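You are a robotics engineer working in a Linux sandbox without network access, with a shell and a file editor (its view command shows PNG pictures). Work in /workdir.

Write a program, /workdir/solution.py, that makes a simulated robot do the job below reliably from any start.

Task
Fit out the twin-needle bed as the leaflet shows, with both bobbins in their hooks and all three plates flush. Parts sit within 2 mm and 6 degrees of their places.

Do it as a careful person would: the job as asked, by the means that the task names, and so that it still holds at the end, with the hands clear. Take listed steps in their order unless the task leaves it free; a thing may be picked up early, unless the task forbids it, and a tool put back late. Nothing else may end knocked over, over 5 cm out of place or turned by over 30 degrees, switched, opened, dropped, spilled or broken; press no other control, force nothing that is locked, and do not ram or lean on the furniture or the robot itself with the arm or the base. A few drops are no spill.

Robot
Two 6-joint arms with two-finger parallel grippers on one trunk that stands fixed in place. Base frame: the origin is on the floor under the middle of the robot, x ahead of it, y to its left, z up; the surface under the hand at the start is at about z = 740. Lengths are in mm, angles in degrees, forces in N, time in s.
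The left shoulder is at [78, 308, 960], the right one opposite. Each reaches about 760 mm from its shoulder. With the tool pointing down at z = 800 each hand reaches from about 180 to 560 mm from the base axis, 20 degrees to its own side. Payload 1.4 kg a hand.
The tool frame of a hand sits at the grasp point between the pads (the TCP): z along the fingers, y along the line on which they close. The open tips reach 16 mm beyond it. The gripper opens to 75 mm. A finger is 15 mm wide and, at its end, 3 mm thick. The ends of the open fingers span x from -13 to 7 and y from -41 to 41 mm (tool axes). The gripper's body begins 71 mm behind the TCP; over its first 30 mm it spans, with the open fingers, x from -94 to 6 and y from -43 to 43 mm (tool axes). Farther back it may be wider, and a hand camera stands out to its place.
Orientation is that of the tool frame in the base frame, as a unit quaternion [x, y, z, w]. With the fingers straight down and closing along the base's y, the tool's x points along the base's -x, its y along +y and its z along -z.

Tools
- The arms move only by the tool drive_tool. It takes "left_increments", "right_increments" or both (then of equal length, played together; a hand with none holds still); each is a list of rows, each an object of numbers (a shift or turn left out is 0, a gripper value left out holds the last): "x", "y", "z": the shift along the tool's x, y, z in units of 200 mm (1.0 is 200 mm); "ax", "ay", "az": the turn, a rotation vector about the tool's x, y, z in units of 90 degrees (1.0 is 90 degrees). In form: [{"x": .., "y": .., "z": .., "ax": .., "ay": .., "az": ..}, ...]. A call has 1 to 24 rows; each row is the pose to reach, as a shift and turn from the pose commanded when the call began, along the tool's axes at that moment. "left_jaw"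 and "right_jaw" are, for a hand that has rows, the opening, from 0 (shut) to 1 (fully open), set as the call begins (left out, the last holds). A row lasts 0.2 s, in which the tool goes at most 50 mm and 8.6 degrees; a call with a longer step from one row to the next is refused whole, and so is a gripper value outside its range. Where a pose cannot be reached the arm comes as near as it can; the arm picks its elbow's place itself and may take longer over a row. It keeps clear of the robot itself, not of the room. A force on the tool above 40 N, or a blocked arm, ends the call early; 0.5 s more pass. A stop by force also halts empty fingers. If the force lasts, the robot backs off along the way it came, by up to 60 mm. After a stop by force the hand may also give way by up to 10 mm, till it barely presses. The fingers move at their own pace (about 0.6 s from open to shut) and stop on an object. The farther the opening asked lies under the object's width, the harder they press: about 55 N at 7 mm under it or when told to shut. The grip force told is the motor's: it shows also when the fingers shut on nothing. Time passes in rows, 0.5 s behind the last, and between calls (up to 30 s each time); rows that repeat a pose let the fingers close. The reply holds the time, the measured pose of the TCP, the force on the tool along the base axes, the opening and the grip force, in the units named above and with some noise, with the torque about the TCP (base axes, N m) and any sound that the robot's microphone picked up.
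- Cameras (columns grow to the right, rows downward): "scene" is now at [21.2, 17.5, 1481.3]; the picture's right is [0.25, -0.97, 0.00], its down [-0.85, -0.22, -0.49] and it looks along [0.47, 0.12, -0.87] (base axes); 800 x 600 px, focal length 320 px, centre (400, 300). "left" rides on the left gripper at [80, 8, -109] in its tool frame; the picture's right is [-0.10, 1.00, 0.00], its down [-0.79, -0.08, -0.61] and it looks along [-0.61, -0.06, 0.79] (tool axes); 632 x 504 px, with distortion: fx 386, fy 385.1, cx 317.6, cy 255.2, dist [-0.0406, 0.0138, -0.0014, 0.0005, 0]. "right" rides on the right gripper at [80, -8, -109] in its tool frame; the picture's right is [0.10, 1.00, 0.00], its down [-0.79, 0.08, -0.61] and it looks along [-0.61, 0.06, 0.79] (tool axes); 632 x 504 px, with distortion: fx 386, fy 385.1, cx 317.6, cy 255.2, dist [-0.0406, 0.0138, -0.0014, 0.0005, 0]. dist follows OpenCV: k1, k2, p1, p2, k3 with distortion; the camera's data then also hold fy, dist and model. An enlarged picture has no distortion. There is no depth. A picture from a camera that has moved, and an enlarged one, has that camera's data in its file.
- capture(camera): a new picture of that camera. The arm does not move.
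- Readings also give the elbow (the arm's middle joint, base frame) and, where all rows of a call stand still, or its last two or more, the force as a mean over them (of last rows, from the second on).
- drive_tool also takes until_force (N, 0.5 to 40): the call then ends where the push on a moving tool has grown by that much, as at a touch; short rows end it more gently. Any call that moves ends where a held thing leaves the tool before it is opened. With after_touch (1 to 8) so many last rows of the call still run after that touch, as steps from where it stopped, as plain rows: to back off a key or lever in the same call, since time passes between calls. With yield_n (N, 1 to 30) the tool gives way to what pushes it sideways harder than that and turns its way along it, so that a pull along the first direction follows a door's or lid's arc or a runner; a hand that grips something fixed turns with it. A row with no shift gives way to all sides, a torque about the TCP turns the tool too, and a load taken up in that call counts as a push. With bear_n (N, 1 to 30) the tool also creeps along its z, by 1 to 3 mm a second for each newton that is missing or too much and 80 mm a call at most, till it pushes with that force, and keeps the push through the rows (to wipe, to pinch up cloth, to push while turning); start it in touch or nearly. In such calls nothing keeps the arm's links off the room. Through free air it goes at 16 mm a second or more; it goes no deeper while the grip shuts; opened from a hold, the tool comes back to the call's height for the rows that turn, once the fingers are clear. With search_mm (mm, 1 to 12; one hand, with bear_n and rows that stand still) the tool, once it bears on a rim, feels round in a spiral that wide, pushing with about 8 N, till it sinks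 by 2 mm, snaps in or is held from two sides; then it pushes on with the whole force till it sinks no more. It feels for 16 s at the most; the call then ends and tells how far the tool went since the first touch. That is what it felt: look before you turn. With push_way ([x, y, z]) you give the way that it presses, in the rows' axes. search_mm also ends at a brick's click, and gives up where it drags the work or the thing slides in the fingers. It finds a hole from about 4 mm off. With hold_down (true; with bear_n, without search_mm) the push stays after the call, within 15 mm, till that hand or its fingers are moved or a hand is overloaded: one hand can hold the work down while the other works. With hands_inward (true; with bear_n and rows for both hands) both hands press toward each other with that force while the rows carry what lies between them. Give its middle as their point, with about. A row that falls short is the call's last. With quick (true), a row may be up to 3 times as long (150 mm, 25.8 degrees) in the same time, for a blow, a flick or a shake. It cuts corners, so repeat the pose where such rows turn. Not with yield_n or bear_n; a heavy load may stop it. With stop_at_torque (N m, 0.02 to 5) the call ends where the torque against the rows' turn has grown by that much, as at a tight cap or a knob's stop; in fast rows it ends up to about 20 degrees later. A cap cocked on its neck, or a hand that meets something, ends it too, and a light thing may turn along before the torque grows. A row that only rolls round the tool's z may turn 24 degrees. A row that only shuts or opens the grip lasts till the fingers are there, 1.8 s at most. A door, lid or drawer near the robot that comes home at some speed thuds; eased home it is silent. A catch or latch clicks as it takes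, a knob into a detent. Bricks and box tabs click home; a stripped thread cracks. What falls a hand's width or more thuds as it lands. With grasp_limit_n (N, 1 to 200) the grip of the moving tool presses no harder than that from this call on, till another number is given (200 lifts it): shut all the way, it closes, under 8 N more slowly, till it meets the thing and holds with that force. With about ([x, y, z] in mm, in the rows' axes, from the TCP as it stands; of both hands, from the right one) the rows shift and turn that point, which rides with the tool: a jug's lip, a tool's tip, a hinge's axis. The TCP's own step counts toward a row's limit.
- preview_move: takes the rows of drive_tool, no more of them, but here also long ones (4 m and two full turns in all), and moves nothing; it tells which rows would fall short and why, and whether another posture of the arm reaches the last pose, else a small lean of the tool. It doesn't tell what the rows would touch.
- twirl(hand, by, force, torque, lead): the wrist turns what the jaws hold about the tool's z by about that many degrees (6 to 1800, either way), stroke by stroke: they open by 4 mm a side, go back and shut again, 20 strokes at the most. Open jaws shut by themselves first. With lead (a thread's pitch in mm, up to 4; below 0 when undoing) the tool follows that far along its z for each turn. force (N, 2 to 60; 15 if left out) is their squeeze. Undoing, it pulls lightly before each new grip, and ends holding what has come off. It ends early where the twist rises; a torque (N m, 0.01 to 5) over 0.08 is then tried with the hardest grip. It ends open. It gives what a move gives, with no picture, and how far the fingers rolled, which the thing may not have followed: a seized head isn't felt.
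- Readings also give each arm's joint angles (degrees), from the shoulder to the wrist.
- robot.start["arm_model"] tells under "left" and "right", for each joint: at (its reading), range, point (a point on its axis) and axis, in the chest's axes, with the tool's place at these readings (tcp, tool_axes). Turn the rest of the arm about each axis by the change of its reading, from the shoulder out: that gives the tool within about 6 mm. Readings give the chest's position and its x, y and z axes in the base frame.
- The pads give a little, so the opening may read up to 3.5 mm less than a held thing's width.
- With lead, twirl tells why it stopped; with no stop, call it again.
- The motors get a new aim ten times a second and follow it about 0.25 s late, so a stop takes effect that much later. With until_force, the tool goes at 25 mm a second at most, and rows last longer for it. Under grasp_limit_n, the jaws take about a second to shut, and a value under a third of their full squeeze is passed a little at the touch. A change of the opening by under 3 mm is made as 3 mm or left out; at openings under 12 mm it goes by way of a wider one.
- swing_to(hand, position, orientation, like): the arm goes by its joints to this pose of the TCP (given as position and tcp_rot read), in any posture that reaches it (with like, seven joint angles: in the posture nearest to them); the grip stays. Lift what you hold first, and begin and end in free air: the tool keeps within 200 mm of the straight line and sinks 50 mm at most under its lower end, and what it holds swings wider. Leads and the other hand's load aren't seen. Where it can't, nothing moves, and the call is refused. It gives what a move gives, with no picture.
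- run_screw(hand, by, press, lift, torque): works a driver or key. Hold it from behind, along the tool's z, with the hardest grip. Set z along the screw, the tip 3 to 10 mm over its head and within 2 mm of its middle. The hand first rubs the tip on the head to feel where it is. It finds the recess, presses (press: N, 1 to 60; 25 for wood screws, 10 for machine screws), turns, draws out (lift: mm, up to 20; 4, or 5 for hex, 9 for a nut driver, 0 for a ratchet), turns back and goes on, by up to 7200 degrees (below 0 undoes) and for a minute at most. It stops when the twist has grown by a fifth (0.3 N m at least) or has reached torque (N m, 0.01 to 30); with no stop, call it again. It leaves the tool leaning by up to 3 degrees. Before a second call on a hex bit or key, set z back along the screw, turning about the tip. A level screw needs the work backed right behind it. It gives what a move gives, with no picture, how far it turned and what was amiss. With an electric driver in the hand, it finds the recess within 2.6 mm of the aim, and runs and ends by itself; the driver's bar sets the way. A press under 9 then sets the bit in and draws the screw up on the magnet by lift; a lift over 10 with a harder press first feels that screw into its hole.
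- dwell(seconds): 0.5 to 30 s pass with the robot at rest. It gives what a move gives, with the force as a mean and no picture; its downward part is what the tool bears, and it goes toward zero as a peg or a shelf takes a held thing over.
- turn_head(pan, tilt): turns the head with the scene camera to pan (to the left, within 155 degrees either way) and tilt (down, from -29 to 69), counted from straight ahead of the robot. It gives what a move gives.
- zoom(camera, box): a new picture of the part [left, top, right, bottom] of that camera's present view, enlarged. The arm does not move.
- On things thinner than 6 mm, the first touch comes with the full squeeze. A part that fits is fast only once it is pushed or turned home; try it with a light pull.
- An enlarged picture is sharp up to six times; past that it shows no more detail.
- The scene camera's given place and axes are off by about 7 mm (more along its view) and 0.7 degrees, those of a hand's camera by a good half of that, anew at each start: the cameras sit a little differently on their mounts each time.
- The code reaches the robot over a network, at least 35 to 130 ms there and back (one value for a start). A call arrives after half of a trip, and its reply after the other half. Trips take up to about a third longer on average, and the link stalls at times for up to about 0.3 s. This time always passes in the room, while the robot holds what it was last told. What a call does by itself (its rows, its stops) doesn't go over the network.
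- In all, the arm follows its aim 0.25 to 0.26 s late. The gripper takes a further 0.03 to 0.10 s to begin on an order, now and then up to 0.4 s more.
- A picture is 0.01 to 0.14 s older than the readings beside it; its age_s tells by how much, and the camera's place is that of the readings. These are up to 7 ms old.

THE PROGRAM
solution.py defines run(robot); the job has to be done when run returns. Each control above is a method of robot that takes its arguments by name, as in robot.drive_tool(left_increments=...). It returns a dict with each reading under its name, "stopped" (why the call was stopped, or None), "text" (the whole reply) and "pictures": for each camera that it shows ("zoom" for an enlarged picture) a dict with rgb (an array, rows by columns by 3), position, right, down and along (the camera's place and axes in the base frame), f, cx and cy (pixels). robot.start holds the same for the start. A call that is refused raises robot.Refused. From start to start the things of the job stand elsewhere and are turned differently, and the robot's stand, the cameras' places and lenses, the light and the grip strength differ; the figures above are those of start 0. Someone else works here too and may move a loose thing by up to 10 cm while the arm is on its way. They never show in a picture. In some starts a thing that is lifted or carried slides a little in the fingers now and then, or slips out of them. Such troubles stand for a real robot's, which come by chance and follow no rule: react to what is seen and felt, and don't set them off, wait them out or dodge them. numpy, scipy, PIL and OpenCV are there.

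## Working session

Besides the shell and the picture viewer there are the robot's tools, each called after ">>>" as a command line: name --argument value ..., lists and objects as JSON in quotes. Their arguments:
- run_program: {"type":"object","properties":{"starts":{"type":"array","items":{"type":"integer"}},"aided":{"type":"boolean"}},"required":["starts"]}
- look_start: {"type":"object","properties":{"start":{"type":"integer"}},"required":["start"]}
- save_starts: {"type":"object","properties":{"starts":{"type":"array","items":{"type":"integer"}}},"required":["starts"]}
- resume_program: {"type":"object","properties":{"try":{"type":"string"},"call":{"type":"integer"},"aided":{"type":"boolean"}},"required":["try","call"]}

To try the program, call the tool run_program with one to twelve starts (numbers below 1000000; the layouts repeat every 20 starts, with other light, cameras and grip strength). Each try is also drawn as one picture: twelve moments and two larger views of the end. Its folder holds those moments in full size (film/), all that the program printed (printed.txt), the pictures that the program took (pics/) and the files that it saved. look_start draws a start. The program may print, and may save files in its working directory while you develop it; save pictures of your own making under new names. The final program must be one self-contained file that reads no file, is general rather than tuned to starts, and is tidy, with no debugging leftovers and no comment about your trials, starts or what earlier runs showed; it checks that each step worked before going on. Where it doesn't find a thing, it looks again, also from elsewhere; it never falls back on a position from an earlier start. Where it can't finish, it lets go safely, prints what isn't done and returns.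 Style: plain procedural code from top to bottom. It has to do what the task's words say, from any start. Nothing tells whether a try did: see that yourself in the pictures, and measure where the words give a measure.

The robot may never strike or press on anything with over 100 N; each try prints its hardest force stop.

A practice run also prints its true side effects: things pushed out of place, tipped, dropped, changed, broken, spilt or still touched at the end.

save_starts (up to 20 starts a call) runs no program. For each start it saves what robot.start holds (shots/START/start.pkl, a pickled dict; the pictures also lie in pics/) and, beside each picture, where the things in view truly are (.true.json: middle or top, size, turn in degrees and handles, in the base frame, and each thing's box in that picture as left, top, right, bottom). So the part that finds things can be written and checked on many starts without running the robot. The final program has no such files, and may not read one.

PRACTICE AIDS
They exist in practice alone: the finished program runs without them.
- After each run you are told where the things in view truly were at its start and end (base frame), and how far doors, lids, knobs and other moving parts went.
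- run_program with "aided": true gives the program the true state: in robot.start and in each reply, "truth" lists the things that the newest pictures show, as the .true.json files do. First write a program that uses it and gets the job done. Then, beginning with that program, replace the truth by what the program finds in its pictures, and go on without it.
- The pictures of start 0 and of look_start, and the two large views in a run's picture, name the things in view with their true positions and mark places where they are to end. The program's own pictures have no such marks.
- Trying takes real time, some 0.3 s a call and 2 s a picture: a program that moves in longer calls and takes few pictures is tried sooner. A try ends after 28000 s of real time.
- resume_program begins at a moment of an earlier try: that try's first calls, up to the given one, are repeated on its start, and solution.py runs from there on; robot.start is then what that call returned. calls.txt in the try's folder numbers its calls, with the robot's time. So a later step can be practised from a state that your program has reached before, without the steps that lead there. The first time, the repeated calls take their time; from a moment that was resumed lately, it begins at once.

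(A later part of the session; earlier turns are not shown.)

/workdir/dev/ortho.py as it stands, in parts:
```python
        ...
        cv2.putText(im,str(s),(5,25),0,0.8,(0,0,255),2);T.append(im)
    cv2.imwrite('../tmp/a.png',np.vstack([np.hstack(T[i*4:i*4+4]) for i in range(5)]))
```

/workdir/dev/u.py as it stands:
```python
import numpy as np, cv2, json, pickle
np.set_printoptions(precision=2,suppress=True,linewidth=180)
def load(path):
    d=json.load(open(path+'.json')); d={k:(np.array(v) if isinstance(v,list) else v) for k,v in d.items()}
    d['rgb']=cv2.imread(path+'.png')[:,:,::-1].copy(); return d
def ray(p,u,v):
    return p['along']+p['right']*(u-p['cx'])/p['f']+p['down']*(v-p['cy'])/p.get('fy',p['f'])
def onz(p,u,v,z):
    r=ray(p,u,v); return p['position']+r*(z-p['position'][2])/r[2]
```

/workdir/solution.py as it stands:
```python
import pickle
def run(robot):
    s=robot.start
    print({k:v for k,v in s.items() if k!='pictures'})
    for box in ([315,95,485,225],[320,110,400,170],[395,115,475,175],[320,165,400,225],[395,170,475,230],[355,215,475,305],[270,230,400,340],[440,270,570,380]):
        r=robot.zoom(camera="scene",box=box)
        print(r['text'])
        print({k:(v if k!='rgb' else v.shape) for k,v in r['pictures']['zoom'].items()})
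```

View /workdir/tmp/a.png

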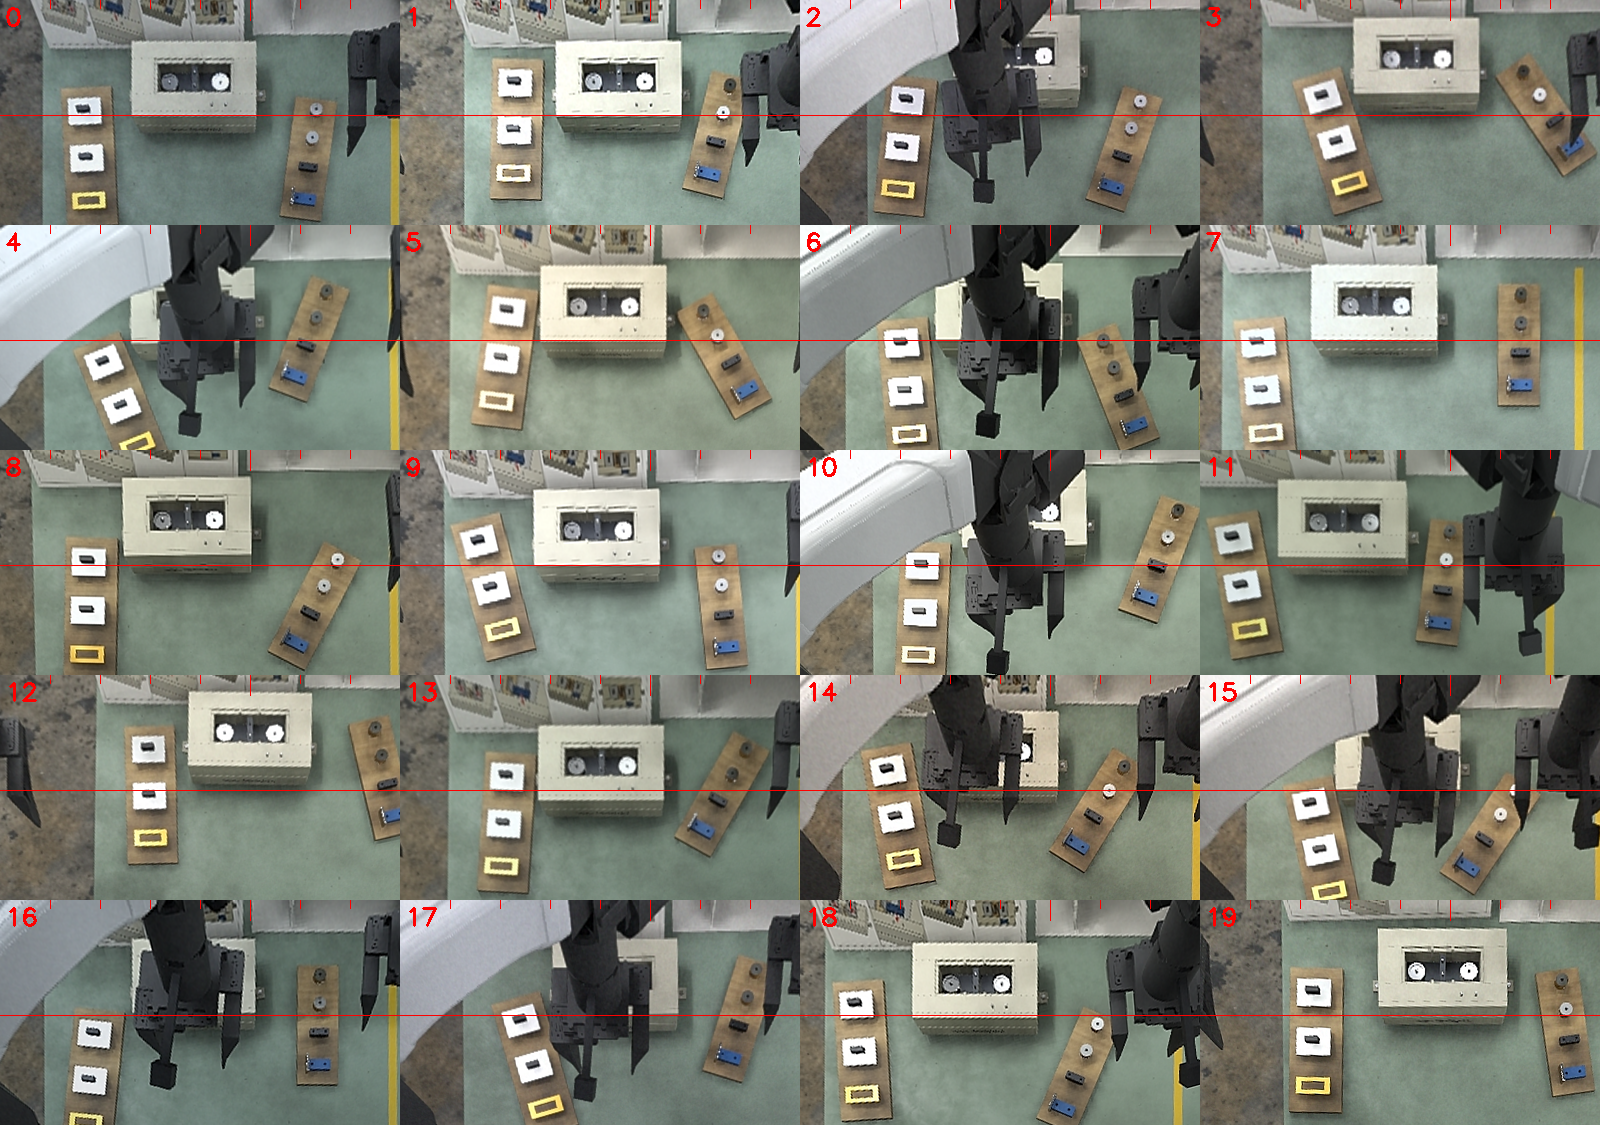

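```bash
cd /workdir/dev; cat > base0.py <<'EOF'
import numpy as np, pickle
from scipy.spatial.transform import Rotation as Rot
np.set_printoptions(precision=2,suppress=True,linewidth=180)
def pose(R,p):
    T=np.eye(4);T[:3,:3]=R;T[:3,3]=p;return T
def rv(v): return Rot.from_rotvec(np.asarray(v,float),degrees=True).as_matrix()
def vec(R): return Rot.from_matrix(R[:3,:3]).as_rotvec(degrees=True)
def att(h,t): return rv([0,0,h])@rv([0,-t,0])@np.diag([-1.,1,-1])
def ik(hand,T):
    R=T[:3,:3];W=T[:3,3]-R@[44,0,166.3]-[60,300 if hand=='left' else -300,960]
    a=np.arctan2(W[1],W[0]); e=np.array([np.cos(a),np.sin(a),0]); n=np.array([-e[1],e[0],0])
    z=R[:,2]; u=z-n*(z@n); u/=np.linalg.norm(u)
    P=W-74*u; r=P@e-20;h=P[2];d=np.hypot(r,h)
    c=(d*d-264**2-252.2**2)/(2*264*252.2); b=np.arccos(np.clip(c,-1,1))
    q2=np.arctan2(r,h)-np.arctan2(252.2*np.sin(b),264+252.2*np.cos(b))
    q4=np.arctan2(u@e,u[2])%(2*np.pi)-q2-b
    k=np.cross(n,u); q6=np.arctan2(np.cross(k,R[:,0])@z,k@R[:,0])
    return np.degrees([a,q2,b+np.radians(13.8),q4,np.arcsin(z@n),q6]),516.2-d
class Rig:
    def __init__(s,robot):
        s.robot=robot;s.r=robot.start;s.cmd={h:s.read(h) for h in('left','right')};s.log=[];s.n=0
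    def read(s,h): return pose(Rot.from_quat(s.r[h+'_tcp_rot']).as_matrix(),s.r[h+'_position'])
    def rows(s,h,Ts,**k):
        C=np.linalg.inv(s.cmd[h]);rows=[]
        for T in Ts:
            D=C@T; rows.append(dict(zip(('x','y','z','ax','ay','az'),map(float,[*D[:3,3]/200,*vec(D)/90]))))
        s.r=s.robot.drive_tool(**{h+'_increments':rows},**k); s.cmd[h]=Ts[-1].copy()
        if s.r['stopped']: print('STOP',s.r['stopped'])
    def go(s,h,T,step=35,hold=0,**k):
        A=s.cmd[h].copy();w=vec(T[:3,:3]@A[:3,:3].T);d=T[:3,3]-A[:3,3]
        n=int(max(np.linalg.norm(d)/step,np.linalg.norm(w)/8))+1
        Ts=[pose(rv(w*i/n)@A[:3,:3],A[:3,3]+d*i/n) for i in range(1,n+1)]+[T]*hold
        for i in range(0,len(Ts),24): s.rows(h,Ts[i:i+24],**k)
        s.show(h)
    def show(s,h):
        M=s.read(h);T=s.cmd[h]
        print(h,'t',s.r['time'],'cmd',T[:3,3],'err',M[:3,3]-T[:3,3],vec(M[:3,:3]@T[:3,:3].T),'F',s.r[h+'_force'],'q',s.r[h+'_joint angles'],list(s.r['pictures']))
    def shot(s,cam,box=None,tag=''):
        r=s.robot.zoom(camera=cam,box=box) if box is not None else s.robot.capture(camera=cam)
        p=r['pictures']['zoom' if box is not None else cam]
        s.log.append(dict(p,cam=cam,box=box,tag=tag,read={h:s.read(h) for h in s.cmd},cmd={h:s.cmd[h].copy() for h in s.cmd},r={k:v for k,v in s.r.items() if k not in('pictures','text')},truth=r.get('truth')))
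        return r
    def save(s): pickle.dump(s.log,open('log.pkl','wb'))
EOF
python3 - <<'EOF'
from base0 import *
d=pickle.load(open('../shots/0/start.pkl','rb'))
for h in('left','right'):
    print(ik(h,pose(Rot.from_quat(d[h+'_tcp_rot']).as_matrix(),d[h+'_position'])),d[h+'_joint angles'])
for h,hd,t,p in [('left',0,10,[530,112,880]),('left',-40,10,[520,112,860]),('left',0,30,[550,112,830]),('right',60,20,[480,40,860]),('left',-80,0,[480,120,860]),('left',-90,45,[330,30,880]),('right',0,0,[330,-80,880])]:
    print(ik(h,pose(att(hd,t),p)))
EOF
cat base0.py > ../solution.py; cat >> ../solution.py <<'EOF'
def run(robot):
    g=Rig(robot)
    def views(h,tag,boxes):
        g.shot(h,tag=tag)
        for b in boxes: g.shot(h,b,tag=tag)
    full=[0,0,632,504]
    g.go('left',pose(att(0,0),[330,338,830]));print(g.r['text'])
    r=g.shot('left',full);print(r['text'],list(r),r['pictures']['zoom']['rgb'].shape)
    views('left','plate',[[200,0,440,190],[200,120,440,310]])
    g.go('left',pose(att(-87,30),[406,342,800]));views('left','cover',[full,[200,90,440,280]])
    g.go('left',pose(att(-87,30),[316,338,800]));views('left','plate',[full,[200,90,440,280]])
    g.go('left',pose(att(0,10),[400,200,900]))
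    g.go('left',pose(att(0,10),[520,112,860]));views('left','bed',[full,[130,90,330,250],[230,90,430,250],[330,90,530,250]])
    g.go('left',pose(att(0,15),[540,112,835]));views('left','bed',[full,[100,100,300,260],[230,100,430,260],[350,100,550,260]])
    g.go('left',pose(att(0,32),[548,112,830]),left_jaw=0.0);views('left','bed',[full,[260,190,380,290]])
    g.go('left',pose(att(-75,10),[510,110,850]),left_jaw=0.35);views('left','bed',[full,[230,130,430,290]])
    g.go('left',pose(att(0,0),[300,300,950]),left_jaw=1.)
    g.go('right',pose(att(0,0),[340,-120,820]));views('right','guide',[full,[230,60,430,220]])
    g.go('right',pose(att(0,0),[410,-127,810]));views('right','dog',[full,[230,60,430,220],[230,170,430,330]])
    g.go('right',pose(att(82,30),[387,-127,800]));views('right','dog',[full,[50,100,250,260],[230,100,430,260],[400,100,600,260]])
    g.go('right',pose(att(60,20),[400,-100,900]))
    g.go('right',pose(att(60,20),[490,40,860]));views('right','bed',[full,[200,100,460,310]])
    g.go('right',pose(att(90,45),[330,-120,900]))
    g.go('left',pose(att(0,0),[310,100,850]),left_jaw=0.35);views('right','grip',[full,[220,150,460,340]])
    g.go('left',pose(att(-90,0),[330,100,850]));views('right','grip',[full,[220,150,460,340]])
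    g.save()
EOF
```

```text
(array([24.09,  6.5 , 98.2 , 89.94,  1.24, 23.27]), np.float64(133.7077610954176)) [-24.1, 6.5, 0.0, 98.2, 76.2, 91.2, -23.3]
(array([24.29,  4.78, 89.84, 98.46,  1.06, 23.72]), np.float64(109.46859888660572)) [24.3, 4.8, 0.0, 89.7, 84.8, 89.0, 23.7]
(array([-21.21,  66.99,  22.75,  94.72,   3.6 , -20.92]), np.float64(1.5728561865428219))
(array([-22.72,  59.04,  42.82,  82.39,  -2.96,  17.03]), np.float64(16.45602606870284))
(array([-22.9 ,  45.98,  76.82,  42.99,  11.22, -20.1 ]), np.float64(76.07612041420168))
(array([ 38.38,  60.73,  40.27,  74.11,   7.24, -20.42]), np.float64(13.7082705707316))
(array([-27.58,  53.03,  54.97,  85.8 ,   0.  ,  52.42]), np.float64(32.94057421870508))
(array([-34.2 ,  11.26, 122.43,  30.76, -35.79,  46.13]), np.float64(214.9438117663713))
(array([35.02, 27.58, 93.22, 73.01,  0.  , 35.02]), np.float64(119.0148202066357))
```

>>> run_program --starts '[0]' --aided true

```text
start 0: the program ran to its end; ended at 36 s after 64 calls; force stops 0; side effects: none; picture: runs/003_start0/film.png
truly, at the start (base frame, mm): topstitch bobbin middle [446.0, -135.0, 762.0], turned -98.0 degrees; hook cover middle [406.0, 342.0, 765.0], turned 3.0 degrees; topstitch bobbin middle [506.0, -142.0, 762.0], turned -98.0 degrees; hook cover middle [506.0, 347.0, 765.0], turned 3.0 degrees; twin feed dog middle [387.0, -127.0, 762.0], turned -8.0 degrees; brass throat plate middle [316.0, 338.0, 759.0], turned 3.0 degrees; edge guide middle [322.0, -117.0, 758.0], turned -98.0 degrees; plate board middle [416.0, 343.0, 748.0], turned -87.0 degrees; bobbin board middle [411.0, -130.0, 750.0], turned -98.0 degrees
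truly, at the end (base frame, mm): topstitch bobbin middle [446.0, -135.0, 762.0], turned -98.0 degrees; hook cover middle [406.0, 342.0, 765.0], turned 3.0 degrees; topstitch bobbin middle [506.0, -142.0, 762.0], turned -98.0 degrees; hook cover middle [506.0, 347.0, 765.0], turned 3.0 degrees; twin feed dog middle [387.0, -127.0, 762.0], turned -8.0 degrees; brass throat plate middle [316.0, 338.0, 759.0], turned 3.0 degrees; edge guide middle [322.0, -117.0, 758.0], turned -98.0 degrees; bobbin board middle [411.0, -130.0, 750.0], turned -98.0 degrees; plate board middle [416.0, 343.0, 748.0], turned -87.0 degrees; leaflet middle [749.0, 220.0, 873.0], turned -90.0 degrees
truly, parts that move: blue kit box lid flap turns from 90 (shut) to 0 (open) degrees: 0 at the start, 0 to 0 on the way, 0 at the end
0, 0.0], [0.0, 1.0, 0.0], [0.0, 0.0, 1.0]]
head pan, tilt: [14.6, 61.0]
0.97 times; it has an f, cx and cy of its own ['stopped', 'text', '0.97 times; it has an f, cx and cy of its own', 'truth', 'pictures'] (504, 632, 3)
left t 5.0 cmd [406. 342. 800.] err [-0.3  2.   0.4] [1.57 0.04 1.7 ] F [-1.8, -1.2, -0.3] q [-13.9, 30.3, 0.0, 109.0, 45.6, 62.0, -100.4] []
left t 6.3 cmd [316. 338. 800.] err [-5.4 -2.1 -2.9] [-0.02  2.87  0.51] F [1.9, 0.3, -0.4] q [-17.6, 18.0, 0.0, 129.9, 42.9, 61.7, -106.1] []
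left t 9.5 cmd [400. 200. 900.] err [ 2.7 -1.7  0.9] [-1.84 -1.72 -2.69] F [-2.5, 1.5, -1.1] q [15.4, 19.0, 0.0, 99.7, 49.4, 90.9, 12.8] []
left t 11.1 cmd [520. 112. 860.] err [10.4 -1.4 11.4] [-2.22 -2.87 -0.89] F [-4.6, 1.4, -1.3] q [21.0, 57.1, 0.0, 43.9, 66.1, 92.3, 20.1] []
left t 12.1 cmd [540. 112. 835.] err [-5.5  2.5 14. ] [-0.98  1.22 -0.48] F [0.4, 0.1, 1.3] q [21.0, 57.3, 0.0, 48.6, 60.8, 94.0, 20.2] []
left t 13.6 cmd [548. 112. 830.] err [-10.8   3.3 -15.7] [ 0.14  4.34 -0.08] F [4.3, -2.9, -0.8] q [22.8, 46.2, 0.0, 79.5, 28.6, 100.3, 20.2] []
left t 16.3 cmd [510. 110. 850.] err [5.8 1.9 7.9] [-0.06 -2.24  2.6 ] F [-4.3, 1.8, -0.4] q [24.0, 53.9, 0.0, 52.9, 64.5, 83.4, -48.1] []
left t 19.1 cmd [300. 300. 950.] err [10.  -2.2  0.7] [-1.03 -1.37 -1.83] F [2.5, 0.6, 1.1] q [0.1, 3.9, 0.0, 107.0, 67.7, 89.0, -1.6] []
right t 21.0 cmd [ 340. -120.  820.] err [-2.4 -4.1 10.1] [0.57 0.8  0.57] F [0.0, -0.9, 0.6] q [28.3, 28.8, 0.0, 103.7, 47.8, 89.1, 27.7] []
right t 22.4 cmd [ 410. -127.  810.] err [1.5 4.8 6.5] [ 1.49 -1.72 -0.8 ] F [-4.5, -0.6, -0.4] q [23.9, 41.0, 0.0, 86.4, 50.4, 89.3, 24.6] []
right t 25.4 cmd [ 387. -127.  800.] err [ -7.4  -4.3 -10. ] [-2.5   3.11 -2.31] F [3.1, 0.5, -1.0] q [22.2, 26.8, 0.0, 117.9, 21.9, 66.1, -53.9] []
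right t 27.1 cmd [ 400. -100.  900.] err [ 7.9  3.3 -8.4] [ 1.67 -0.95  2.16] F [0.2, -0.1, -1.1] q [28.6, 22.2, 0.0, 98.1, 41.2, 78.1, -31.7] []
right t 28.7 cmd [490.  40. 860.] err [ 7.5  4.5 12. ] [ 2.18 -2.15  0.94] F [-3.8, -2.6, -1.1] q [37.5, 63.3, 0.0, 33.1, 62.0, 81.8, -22.1] []
right t 30.9 cmd [ 330. -120.  900.] err [ 7.8 -1.8 -3.1] [-1.74  0.26 -2.53] F [1.9, 1.5, 0.7] q [19.3, 3.9, 0.0, 124.7, 32.3, 50.4, -61.1] []
left t 32.8 cmd [310. 100. 850.] err [-9.8  5.9  2.1] [-0.23  1.83 -1.49] F [-2.2, 1.8, 0.2] q [33.9, 23.2, 0.0, 106.8, 51.3, 88.7, 32.4] []
left t 36.0 cmd [330. 100. 850.] err [ 1.8 -3.4  1.8] [-1.3   0.16  2.59] F [1.9, -1.1, 0.0] q [41.6, 26.1, 0.0, 102.0, 51.2, 88.9, -45.8] []
```

```bash
cd /workdir/dev; cat >> u.py <<'EOF'
def sheet(ims,n,out='../tmp/a.png',scale=1,labels=None):
    T=[]
    h=max(i.shape[0] for i in ims);w=max(i.shape[1] for i in ims)
    for k,i in enumerate(ims):
        t=np.zeros((h,w,3),'u1'); t[:i.shape[0],:i.shape[1]]=i[:,:,::-1]
        t=cv2.resize(t,None,fx=scale,fy=scale,interpolation=cv2.INTER_AREA if scale<1 else cv2.INTER_CUBIC)
        if labels is not None: cv2.putText(t,str(labels[k]),(4,18),0,0.6,(0,0,255),2)
        T.append(t)
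    while len(T)%n: T.append(T[0]*0)
    cv2.imwrite(out,np.vstack([np.hstack(T[i:i+n]) for i in range(0,len(T),n)]))
EOF
head -30 ../runs/003_start0/printed.txt; python3 - <<'EOF'
from u import *
L=pickle.load(open('../runs/003_start0/log.pkl','rb'))
for i,p in enumerate(L): print(i,p['cam'],p['tag'],p['box'],p['f'],p['cx'],p['cy'],p['rgb'].shape)
idx=[i for i,p in enumerate(L) if p['box'] is None]
sheet([L[i]['rgb'][::-1,::-1] for i in idx],4,scale=.75,labels=idx)
print(L[-1]['truth'])
EOF
```

```text
left t 1.8 cmd [330. 338. 830.] err [-4.3  5.5  7.6] [ 0.57  0.69 -1.15] F [0.6, 0.4, 1.0] q [-7.5, 17.9, 0.0, 117.9, 44.8, 90.7, -8.6] []
time: 1.8
left_position: [325.7, 343.5, 837.6]
left_tcp_rot: [0.01, 1.0, 0.005, -0.006]
left_force: [0.6, 0.4, 1.0]
left_moment: [0.03, 0.01, 0.03]
left_width: 75.0
left_gripper_force: 0.1
left_joint angles: [-7.5, 17.9, 0.0, 117.9, 44.8, 90.7, -8.6]
left_elbow: [159.8, 313.0, 1210.9]
right_position: [282.8, -176.8, 1022.9]
right_tcp_rot: [-0.004, 1.0, 0.011, 0.002]
right_force: [0.3, 0.0, 0.2]
right_moment: [0.01, -0.01, 0.03]
right_width: 75.0
right_gripper_force: 0.1
right_joint angles: [24.2, 4.8, 0.0, 89.7, 84.8, 89.0, 23.7]
right_elbow: [99.1, -283.2, 1222.9]
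left joints allow a turn about the tool's z of: [110.0, -130.0]
chest position: [0.2, 0.2, 960.1]
chest axes: [[1.0, 0.0, 0.0], [0.0, 1.0, 0.0], [0.0, 0.0, 1.0]]
head pan, tilt: [14.6, 61.0]
0.97 times; it has an f, cx and cy of its own ['stopped', 'text', '0.97 times; it has an f, cx and cy of its own', 'truth', 'pictures'] (504, 632, 3)
left t 5.0 cmd [406. 342. 800.] err [-0.3  2.   0.4] [1.57 0.04 1.7 ] F [-1.8, -1.2, -0.3] q [-13.9, 30.3, 0.0, 109.0, 45.6, 62.0, -100.4] []
left t 6.3 cmd [316. 338. 800.] err [-5.4 -2.1 -2.9] [-0.02  2.87  0.51] F [1.9, 0.3, -0.4] q [-17.6, 18.0, 0.0, 129.9, 42.9, 61.7, -106.1] []
left t 9.5 cmd [400. 200. 900.] err [ 2.7 -1.7  0.9] [-1.84 -1.72 -2.69] F [-2.5, 1.5, -1.1] q [15.4, 19.0, 0.0, 99.7, 49.4, 90.9, 12.8] []
left t 11.1 cmd [520. 112. 860.] err [10.4 -1.4 11.4] [-2.22 -2.87 -0.89] F [-4.6, 1.4, -1.3] q [21.0, 57.1, 0.0, 43.9, 66.1, 92.3, 20.1] []
left t 12.1 cmd [540. 112. 835.] err [-5.5  2.5 14. ] [-0.98  1.22 -0.48] F [0.4, 0.1, 1.3] q [21.0, 57.3, 0.0, 48.6, 60.8, 94.0, 20.2] []
left t 13.6 cmd [548. 112. 830.] err [-10.8   3.3 -15.7] [ 0.14  4.34 -0.08] F [4.3, -2.9, -0.8] q [22.8, 46.2, 0.0, 79.5, 28.6, 100.3, 20.2] []
left t 16.3 cmd [510. 110. 850.] err [5.8 1.9 7.9] [-0.06 -2.24  2.6 ] F [-4.3, 1.8, -0.4] q [24.0, 53.9, 0.0, 52.9, 64.5, 83.4, -48.1] []
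0 left  [0, 0, 632, 504] 374.0 318.1 254.1 (504, 632, 3)
1 left plate None 386.0 317.6 255.2 (504, 632, 3)
2 left plate [200, 0, 440, 190] 1000.1 310.0 673.3 (504, 632, 3)
3 left plate [200, 120, 440, 310] 1009.0 309.7 358.0 (504, 632, 3)
4 left cover None 386.0 317.6 255.2 (504, 632, 3)
5 left cover [0, 0, 632, 504] 374.0 318.1 254.1 (504, 632, 3)
6 left cover [200, 90, 440, 280] 1007.3 309.8 437.3 (504, 632, 3)
7 left plate None 386.0 317.6 255.2 (504, 632, 3)
8 left plate [0, 0, 632, 504] 374.0 318.1 254.1 (504, 632, 3)
9 left plate [200, 90, 440, 280] 1007.3 309.8 437.3 (504, 632, 3)
10 left bed None 386.0 317.6 255.2 (504, 632, 3)
11 left bed [0, 0, 632, 504] 374.0 318.1 254.1 (504, 632, 3)
12 left bed [130, 90, 330, 250] 1197.3 591.8 520.2 (504, 632, 3)
13 left bed [230, 90, 430, 250] 1204.1 277.0 520.3 (504, 632, 3)
14 left bed [330, 90, 530, 250] 1196.0 -37.3 519.9 (504, 632, 3)
15 left bed None 386.0 317.6 255.2 (504, 632, 3)
16 left bed [0, 0, 632, 504] 374.0 318.1 254.1 (504, 632, 3)
17 left bed [100, 100, 300, 260] 1194.8 685.6 488.5 (504, 632, 3)
18 left bed [230, 100, 430, 260] 1204.6 276.8 488.9 (504, 632, 3)
19 left bed [350, 100, 550, 260] 1194.8 -99.8 488.5 (504, 632, 3)
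20 left bed None 386.0 317.6 255.2 (504, 632, 3)
21 left bed [0, 0, 632, 504] 374.0 318.1 254.1 (504, 632, 3)
22 left bed [260, 190, 380, 290] 1939.3 304.0 328.7 (504, 632, 3)
23 left bed None 386.0 317.6 255.2 (504, 632, 3)
24 left bed [0, 0, 632, 504] 374.0 318.1 254.1 (504, 632, 3)
25 left bed [230, 130, 430, 290] 1207.1 276.9 394.5 (504, 632, 3)
26 right guide None 386.0 317.6 255.2 (504, 632, 3)
27 right guide [0, 0, 632, 504] 374.0 318.1 254.1 (504, 632, 3)
28 right guide [230, 60, 430, 220] 1199.1 277.1 613.8 (504, 632, 3)
29 right dog None 386.0 317.6 255.2 (504, 632, 3)
30 right dog [0, 0, 632, 504] 374.0 318.1 254.1 (504, 632, 3)
31 right dog [230, 60, 430, 220] 1199.1 277.1 613.8 (504, 632, 3)
32 right dog [230, 170, 430, 330] 1208.4 276.9 268.1 (504, 632, 3)
33 right dog None 386.0 317.6 255.2 (504, 632, 3)
34 right dog [0, 0, 632, 504] 374.0 318.1 254.1 (504, 632, 3)
35 right dog [50, 100, 250, 260] 1186.1 839.9 487.5 (504, 632, 3)
36 right dog [230, 100, 430, 260] 1204.6 276.8 488.9 (504, 632, 3)
37 right dog [400, 100, 600, 260] 1186.6 -253.7 487.4 (504, 632, 3)
38 right bed None 386.0 317.6 255.2 (504, 632, 3)
39 right bed [0, 0, 632, 504] 374.0 318.1 254.1 (504, 632, 3)
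40 right bed [200, 100, 460, 310] 917.2 286.1 372.6 (504, 632, 3)
41 right grip None 386.0 317.6 255.2 (504, 632, 3)
42 right grip [0, 0, 632, 504] 374.0 318.1 254.1 (504, 632, 3)
43 right grip [220, 150, 460, 340] 1010.1 256.7 278.6 (504, 632, 3)
44 right grip None 386.0 317.6 255.2 (504, 632, 3)
45 right grip [0, 0, 632, 504] 374.0 318.1 254.1 (504, 632, 3)
46 right grip [220, 150, 460, 340] 1010.1 256.7 278.6 (504, 632, 3)
[{'name': 'topstitch bobbin', 'centre': [446.0, -135.0, 762.0], 'size': [26.0, 26.0, 11.0], 'yaw': -98.0, 'tilt': 0, 'foot_top_z': [757.0, 768.0]}, {'name': 'hook cover', 'centre': [406.0, 342.0, 765.0], 'size': [56.0, 70.0, 16.0], 'yaw': 3.0, 'tilt': 0, 'foot_top_z': [757.0, 773.0]}, {'name': 'topstitch bobbin', 'centre': [506.0, -142.0, 762.0], 'size': [26.0, 26.0, 11.0], 'yaw': -98.0, 'tilt': 0, 'foot_top_z': [757.0, 768.0]}, {'name': 'hook cover', 'centre': [506.0, 347.0, 765.0], 'size': [56.0, 70.0, 16.0], 'yaw': 3.0, 'tilt': 0, 'foot_top_z': [757.0, 773.0]}, {'name': 'twin feed dog', 'centre': [387.0, -127.0, 762.0], 'size': [14.0, 40.0, 10.0], 'yaw': -8.0, 'tilt': 0, 'foot_top_z': [757.0, 766.0]}, {'name': 'brass throat plate', 'centre': [316.0, 338.0, 759.0], 'size': [34.0, 70.0, 4.0], 'yaw': 3.0, 'tilt': 0, 'foot_top_z': [757.0, 761.0]}, {'name': 'edge guide', 'centre': [322.0, -117.0, 758.0], 'size': [53.0, 36.0, 18.0], 'yaw': -98.0, 'tilt': 0, 'foot_top_z': [749.0, 767.0]}, {'name': 'bobbin board', 'centre': [411.0, -130.0, 750.0], 'size': [90.0, 260.0, 20.0], 'yaw': -98.0, 'tilt': 0, 'foot_top_z': [740.0, 760.0]}, {'name': 'plate board', 'centre': [416.0, 343.0, 748.0], 'size': [110.0, 300.0, 17.0], 'yaw': -87.0, 'tilt': 0, 'foot_top_z': [740.0, 757.0]}, {'name': 'leaflet', 'centre': [749.0, 220.0, 873.0], 'size': [420.0, 193.0, 265.0],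 'yaw': -90.0, 'tilt': 0, 'foot_top_z': [740.0, 1005.0]}]
```

View /workdir/tmp/a.png

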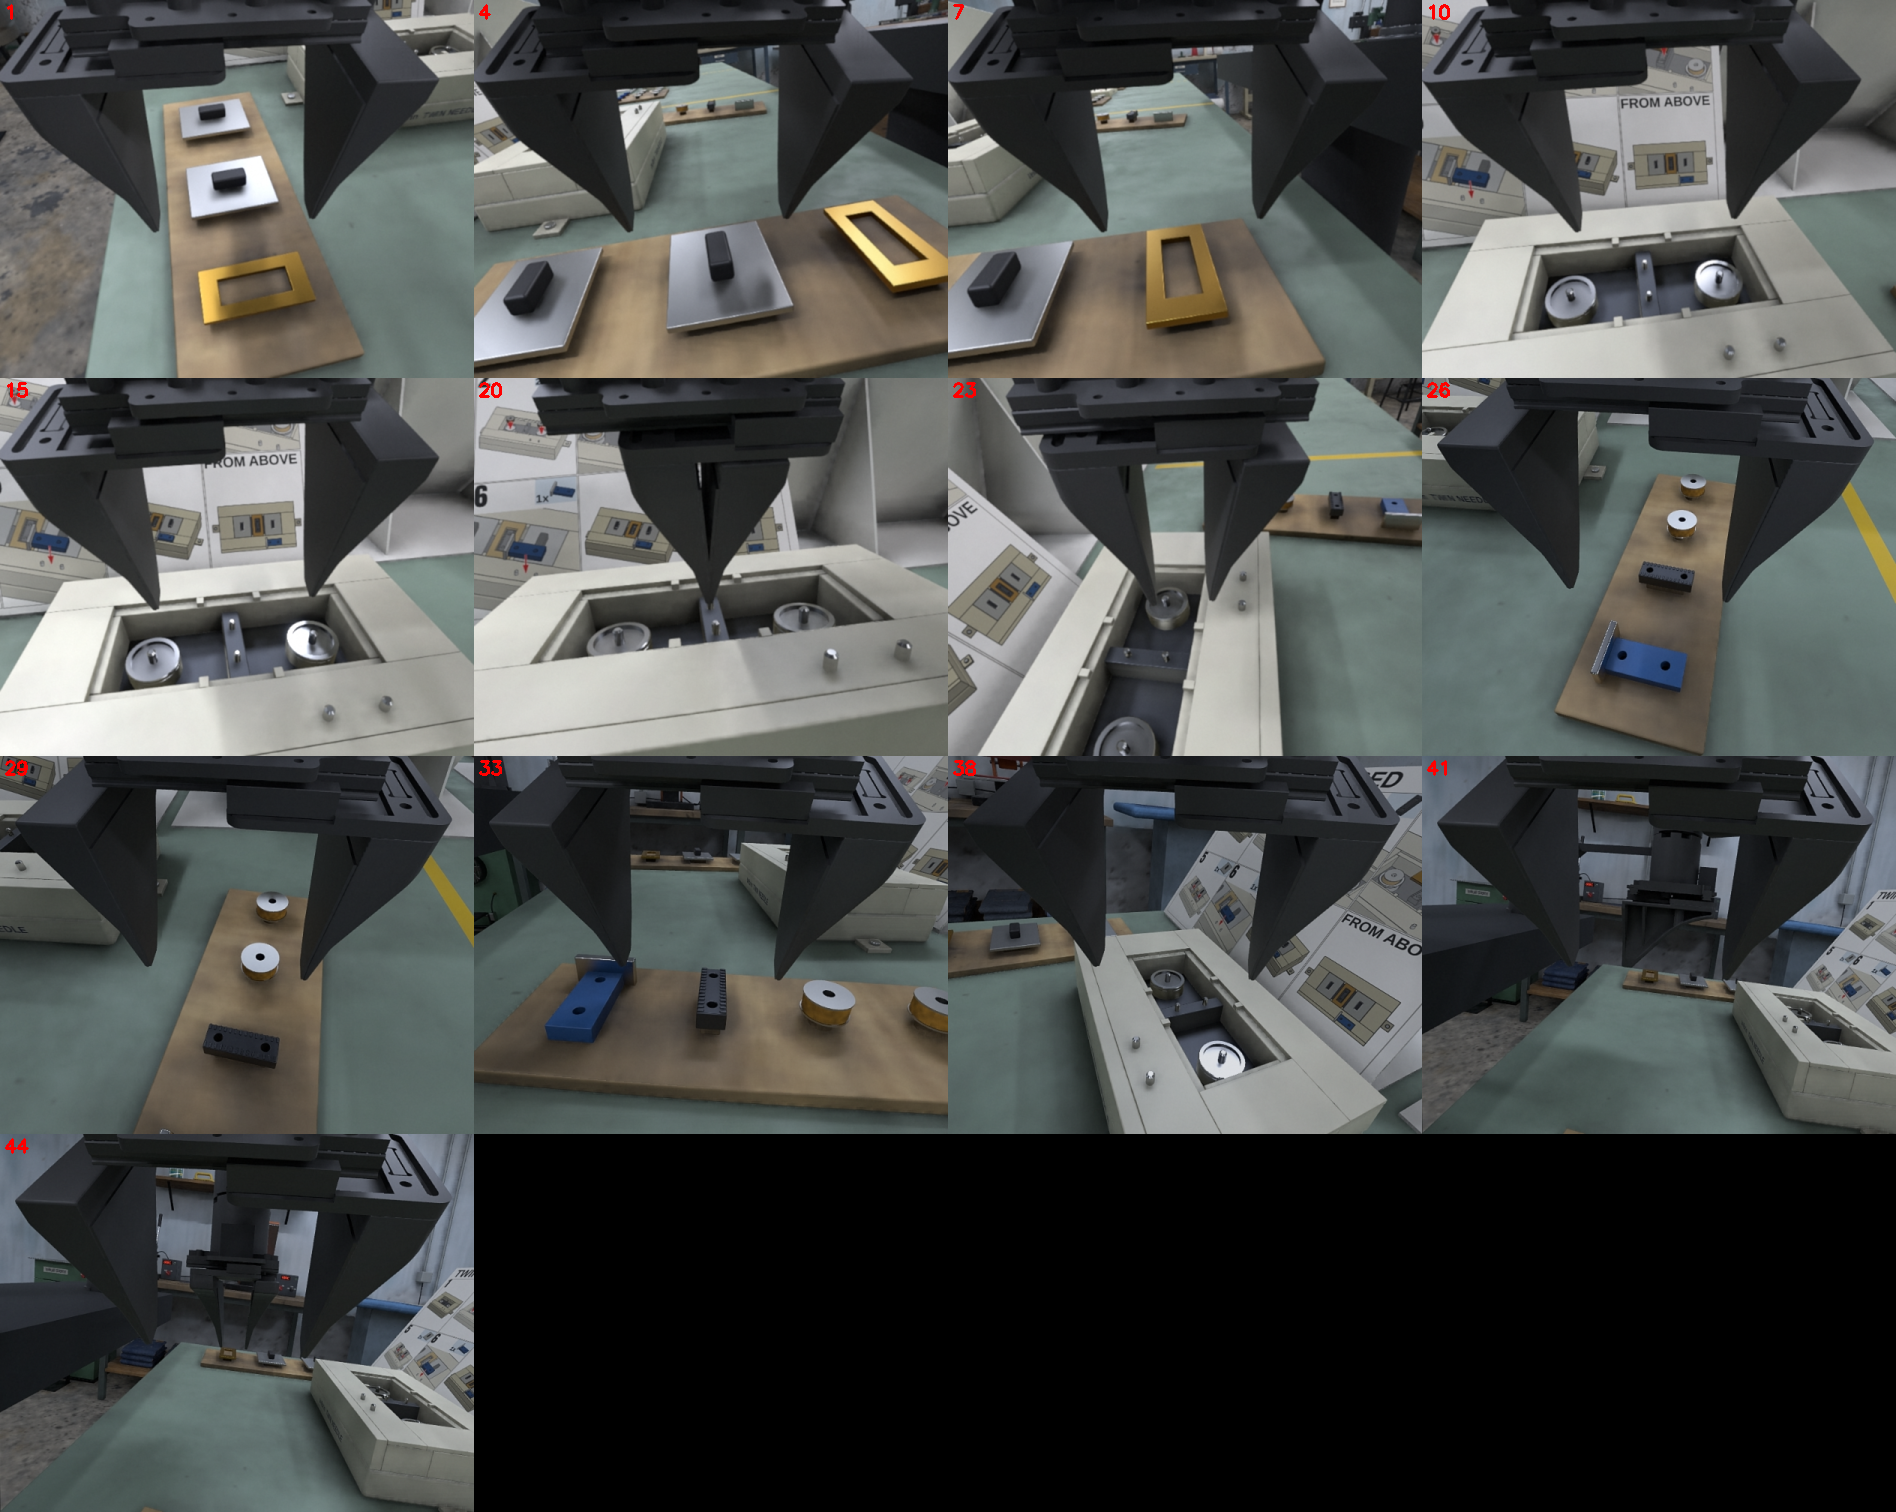

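```bash
cd /workdir/dev; python3 - <<'EOF'
from u import *
L=pickle.load(open('../runs/003_start0/log.pkl','rb'))
idx=[17,18,19,22,28,31,32,43,46]
g=lambda im:(255*(im/255.)**0.7).astype('u1')
sheet([g(L[i]['rgb'][::-1,::-1]) for i in idx],3,scale=1,labels=idx)
EOF
```

```text
(no output)
```

View /workdir/tmp/a.png

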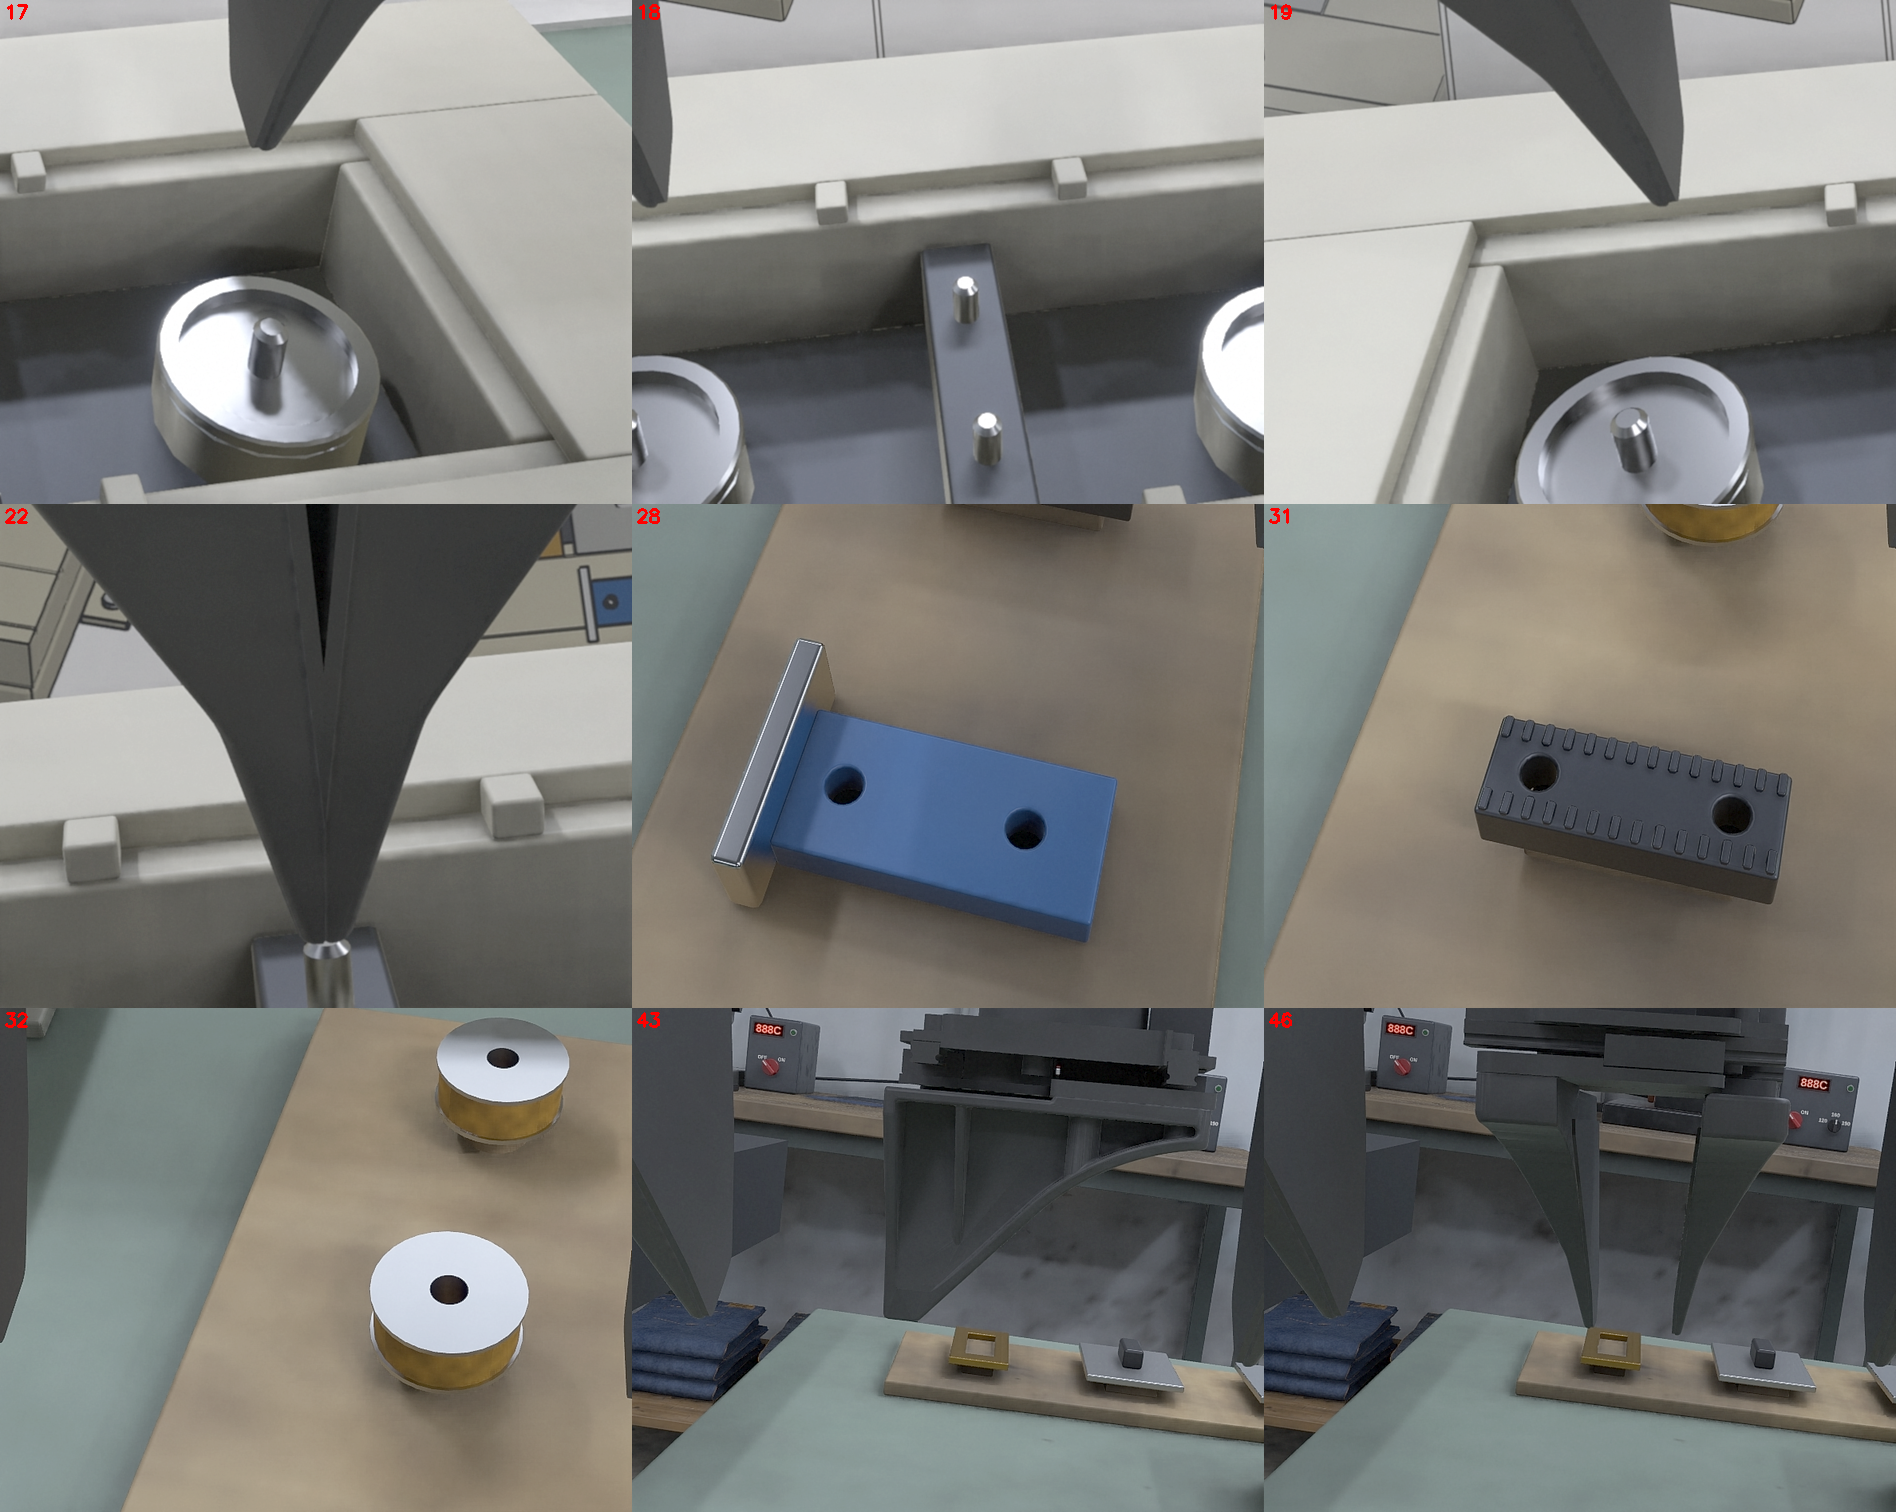

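```bash
cd /workdir/dev; python3 - <<'EOF'
from base0 import *
for s in (0,1,2,7):
  d=pickle.load(open(f'../shots/{s}/start.pkl','rb'))
  for h in('left','right'):
    m=d['arm_model'][h];P=np.array(m['point']);A=np.array(m['axis']);R=np.array(m['tool_axes']).T
    t=np.linalg.lstsq(np.stack([A[5],-A[6]],1),P[6]-P[5],rcond=None)[0];W=P[5]+A[5]*t[0]
    print(P[0],np.linalg.norm((P[1]-P[0])[:2]).round(2),P[1][2],np.linalg.norm(P[3]-P[1]).round(2),np.linalg.norm(P[4]-P[3]).round(2),np.linalg.norm(W-P[4]).round(2),((W-P[4])@A[5]).round(2),((W-P[0])@A[4]).round(2),R.T@(m['tcp']-W), ik(h,pose(R,np.array(m['tcp'])+[0,0,960]))[0],m['at'])
EOF
cat >> base0.py <<'EOF'
def fk(hand,q):
    a,b,c,d,e,f=q
    R=rv([0,0,a]);p=np.array([60,300 if hand=='left' else -300,960.])+R@[20,0,0]
    R=R@rv([0,b,0]);p=p+R@[0,0,264]
    R=R@rv([0,c-13.8,0]);p=p+R@[0,0,252.2]
    R=R@rv([0,d,0]);p=p+R@[0,0,74]
    R=R@rv([-e,0,0])@rv([0,0,f])
    return pose(R,p+R@[44,0,166.3])
EOF
python3 -c "
from base0 import *
T=pose(att(10,30),[550,112,830]);print(fk('left',ik('left',T)[0])-T)"
cat base0.py > ../solution.py; cat >> ../solution.py <<'EOF'
def run(robot):
    g=Rig(robot);h='left';rec=[]
    T=pose(att(0,28),[530,112,875]);g.go(h,T)
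    q0=ik(h,T)[0]
    def step(q,hold=0,pic=False):
        g.rows(h,[fk(h,q)]*(1+hold))
        rec.append(dict(q=q.copy(),T=g.read(h),r={k:v for k,v in g.r.items() if k not in('pictures','text')}))
        if pic: g.shot(h,[60,0,560,400],tag=len(rec)-1)
    dq=np.array([.08,-.1,.1,.15,.15,.15])
    seq=list(range(0,22))+list(range(22,-22,-1))+list(range(-22,22))
    for n,i in enumerate(seq): step(q0+dq*i,pic=n%3==0)
    for k in range(6): step(q0+dq*21)
    for k in range(3):
        robot.dwell(seconds=5);step(q0+dq*21)
    g.save();pickle.dump(rec,open('rec.pkl','wb'))
EOF
```

```text
[ 60.  300.  -40.9] 20.05 0.0 263.99 252.17 74.01 0.01 -0.01 [ 43.99   0.02 166.33] [24.14  6.5  98.22 89.95  1.19 23.35] [-24.14, 6.49, 0.0, 98.19, 76.18, 91.19, -23.35]
[  60.  -300.   -40.9] 19.96 0.0 264.05 252.16 73.94 -0.02 0.02 [ 43.97  -0.   166.36] [24.28  4.86 89.76 98.55  0.99 23.74] [24.28, 4.85, 0.0, 89.72, 84.79, 89.01, 23.73]
[ 60.  300.  -40.9] 20.0 0.0 264.01 252.23 74.06 0.03 0.03 [ 44.06  -0.04 166.31] [22.52  6.9  97.93 90.82  1.31 21.58] [-22.51, 6.9, 0.0, 97.89, 77.07, 91.31, -21.58]
[  60.  -300.   -40.9] 19.96 0.0 264.0 252.21 73.93 0.02 -0.02 [ 44.03   0.04 166.31] [24.18  4.45 94.32 94.15  1.   23.83] [24.18, 4.44, 0.0, 94.29, 80.38, 89.0, 23.83]
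[ 60.  300.  -40.9] 20.02 0.0 264.01 252.26 73.97 -0.03 -0.02 [ 43.95   0.06 166.32] [-43.21  14.43  87.57  90.85   0.83 -42.41] [43.22, 14.42, 0.0, 87.54, 77.09, 90.82, 42.42]
[  60.  -300.   -40.9] 20.04 0.0 263.95 252.21 74.02 -0.09 0.05 [ 44.09  -0.03 166.31] [ 3.63  8.72 94.71 89.35  0.95  3.36] [3.63, 8.72, 0.0, 94.66, 75.6, 89.05, 3.36]
[ 60.  300.  -40.9] 20.04 0.0 263.97 252.26 73.99 -0.03 0.03 [ 43.99  -0.03 166.25] [25.53  6.46 98.33 90.52 -0.02 24.59] [-25.53, 6.44, 0.0, 98.32, 76.75, 89.98, -24.59]
[  60.  -300.   -40.9] 20.0 0.0 264.05 252.27 74.02 -0.01 0.01 [ 44.04  -0.01 166.25] [-40.73   4.61 100.38  89.81   0.51 -40.02] [-40.72, 4.6, 0.0, 100.36, 76.04, 89.49, -40.02]
[[-0. -0. -0. -0.]
 [ 0. -0.  0.  0.]
 [ 0.  0.  0.  0.]
 [ 0.  0.  0.  0.]]
```

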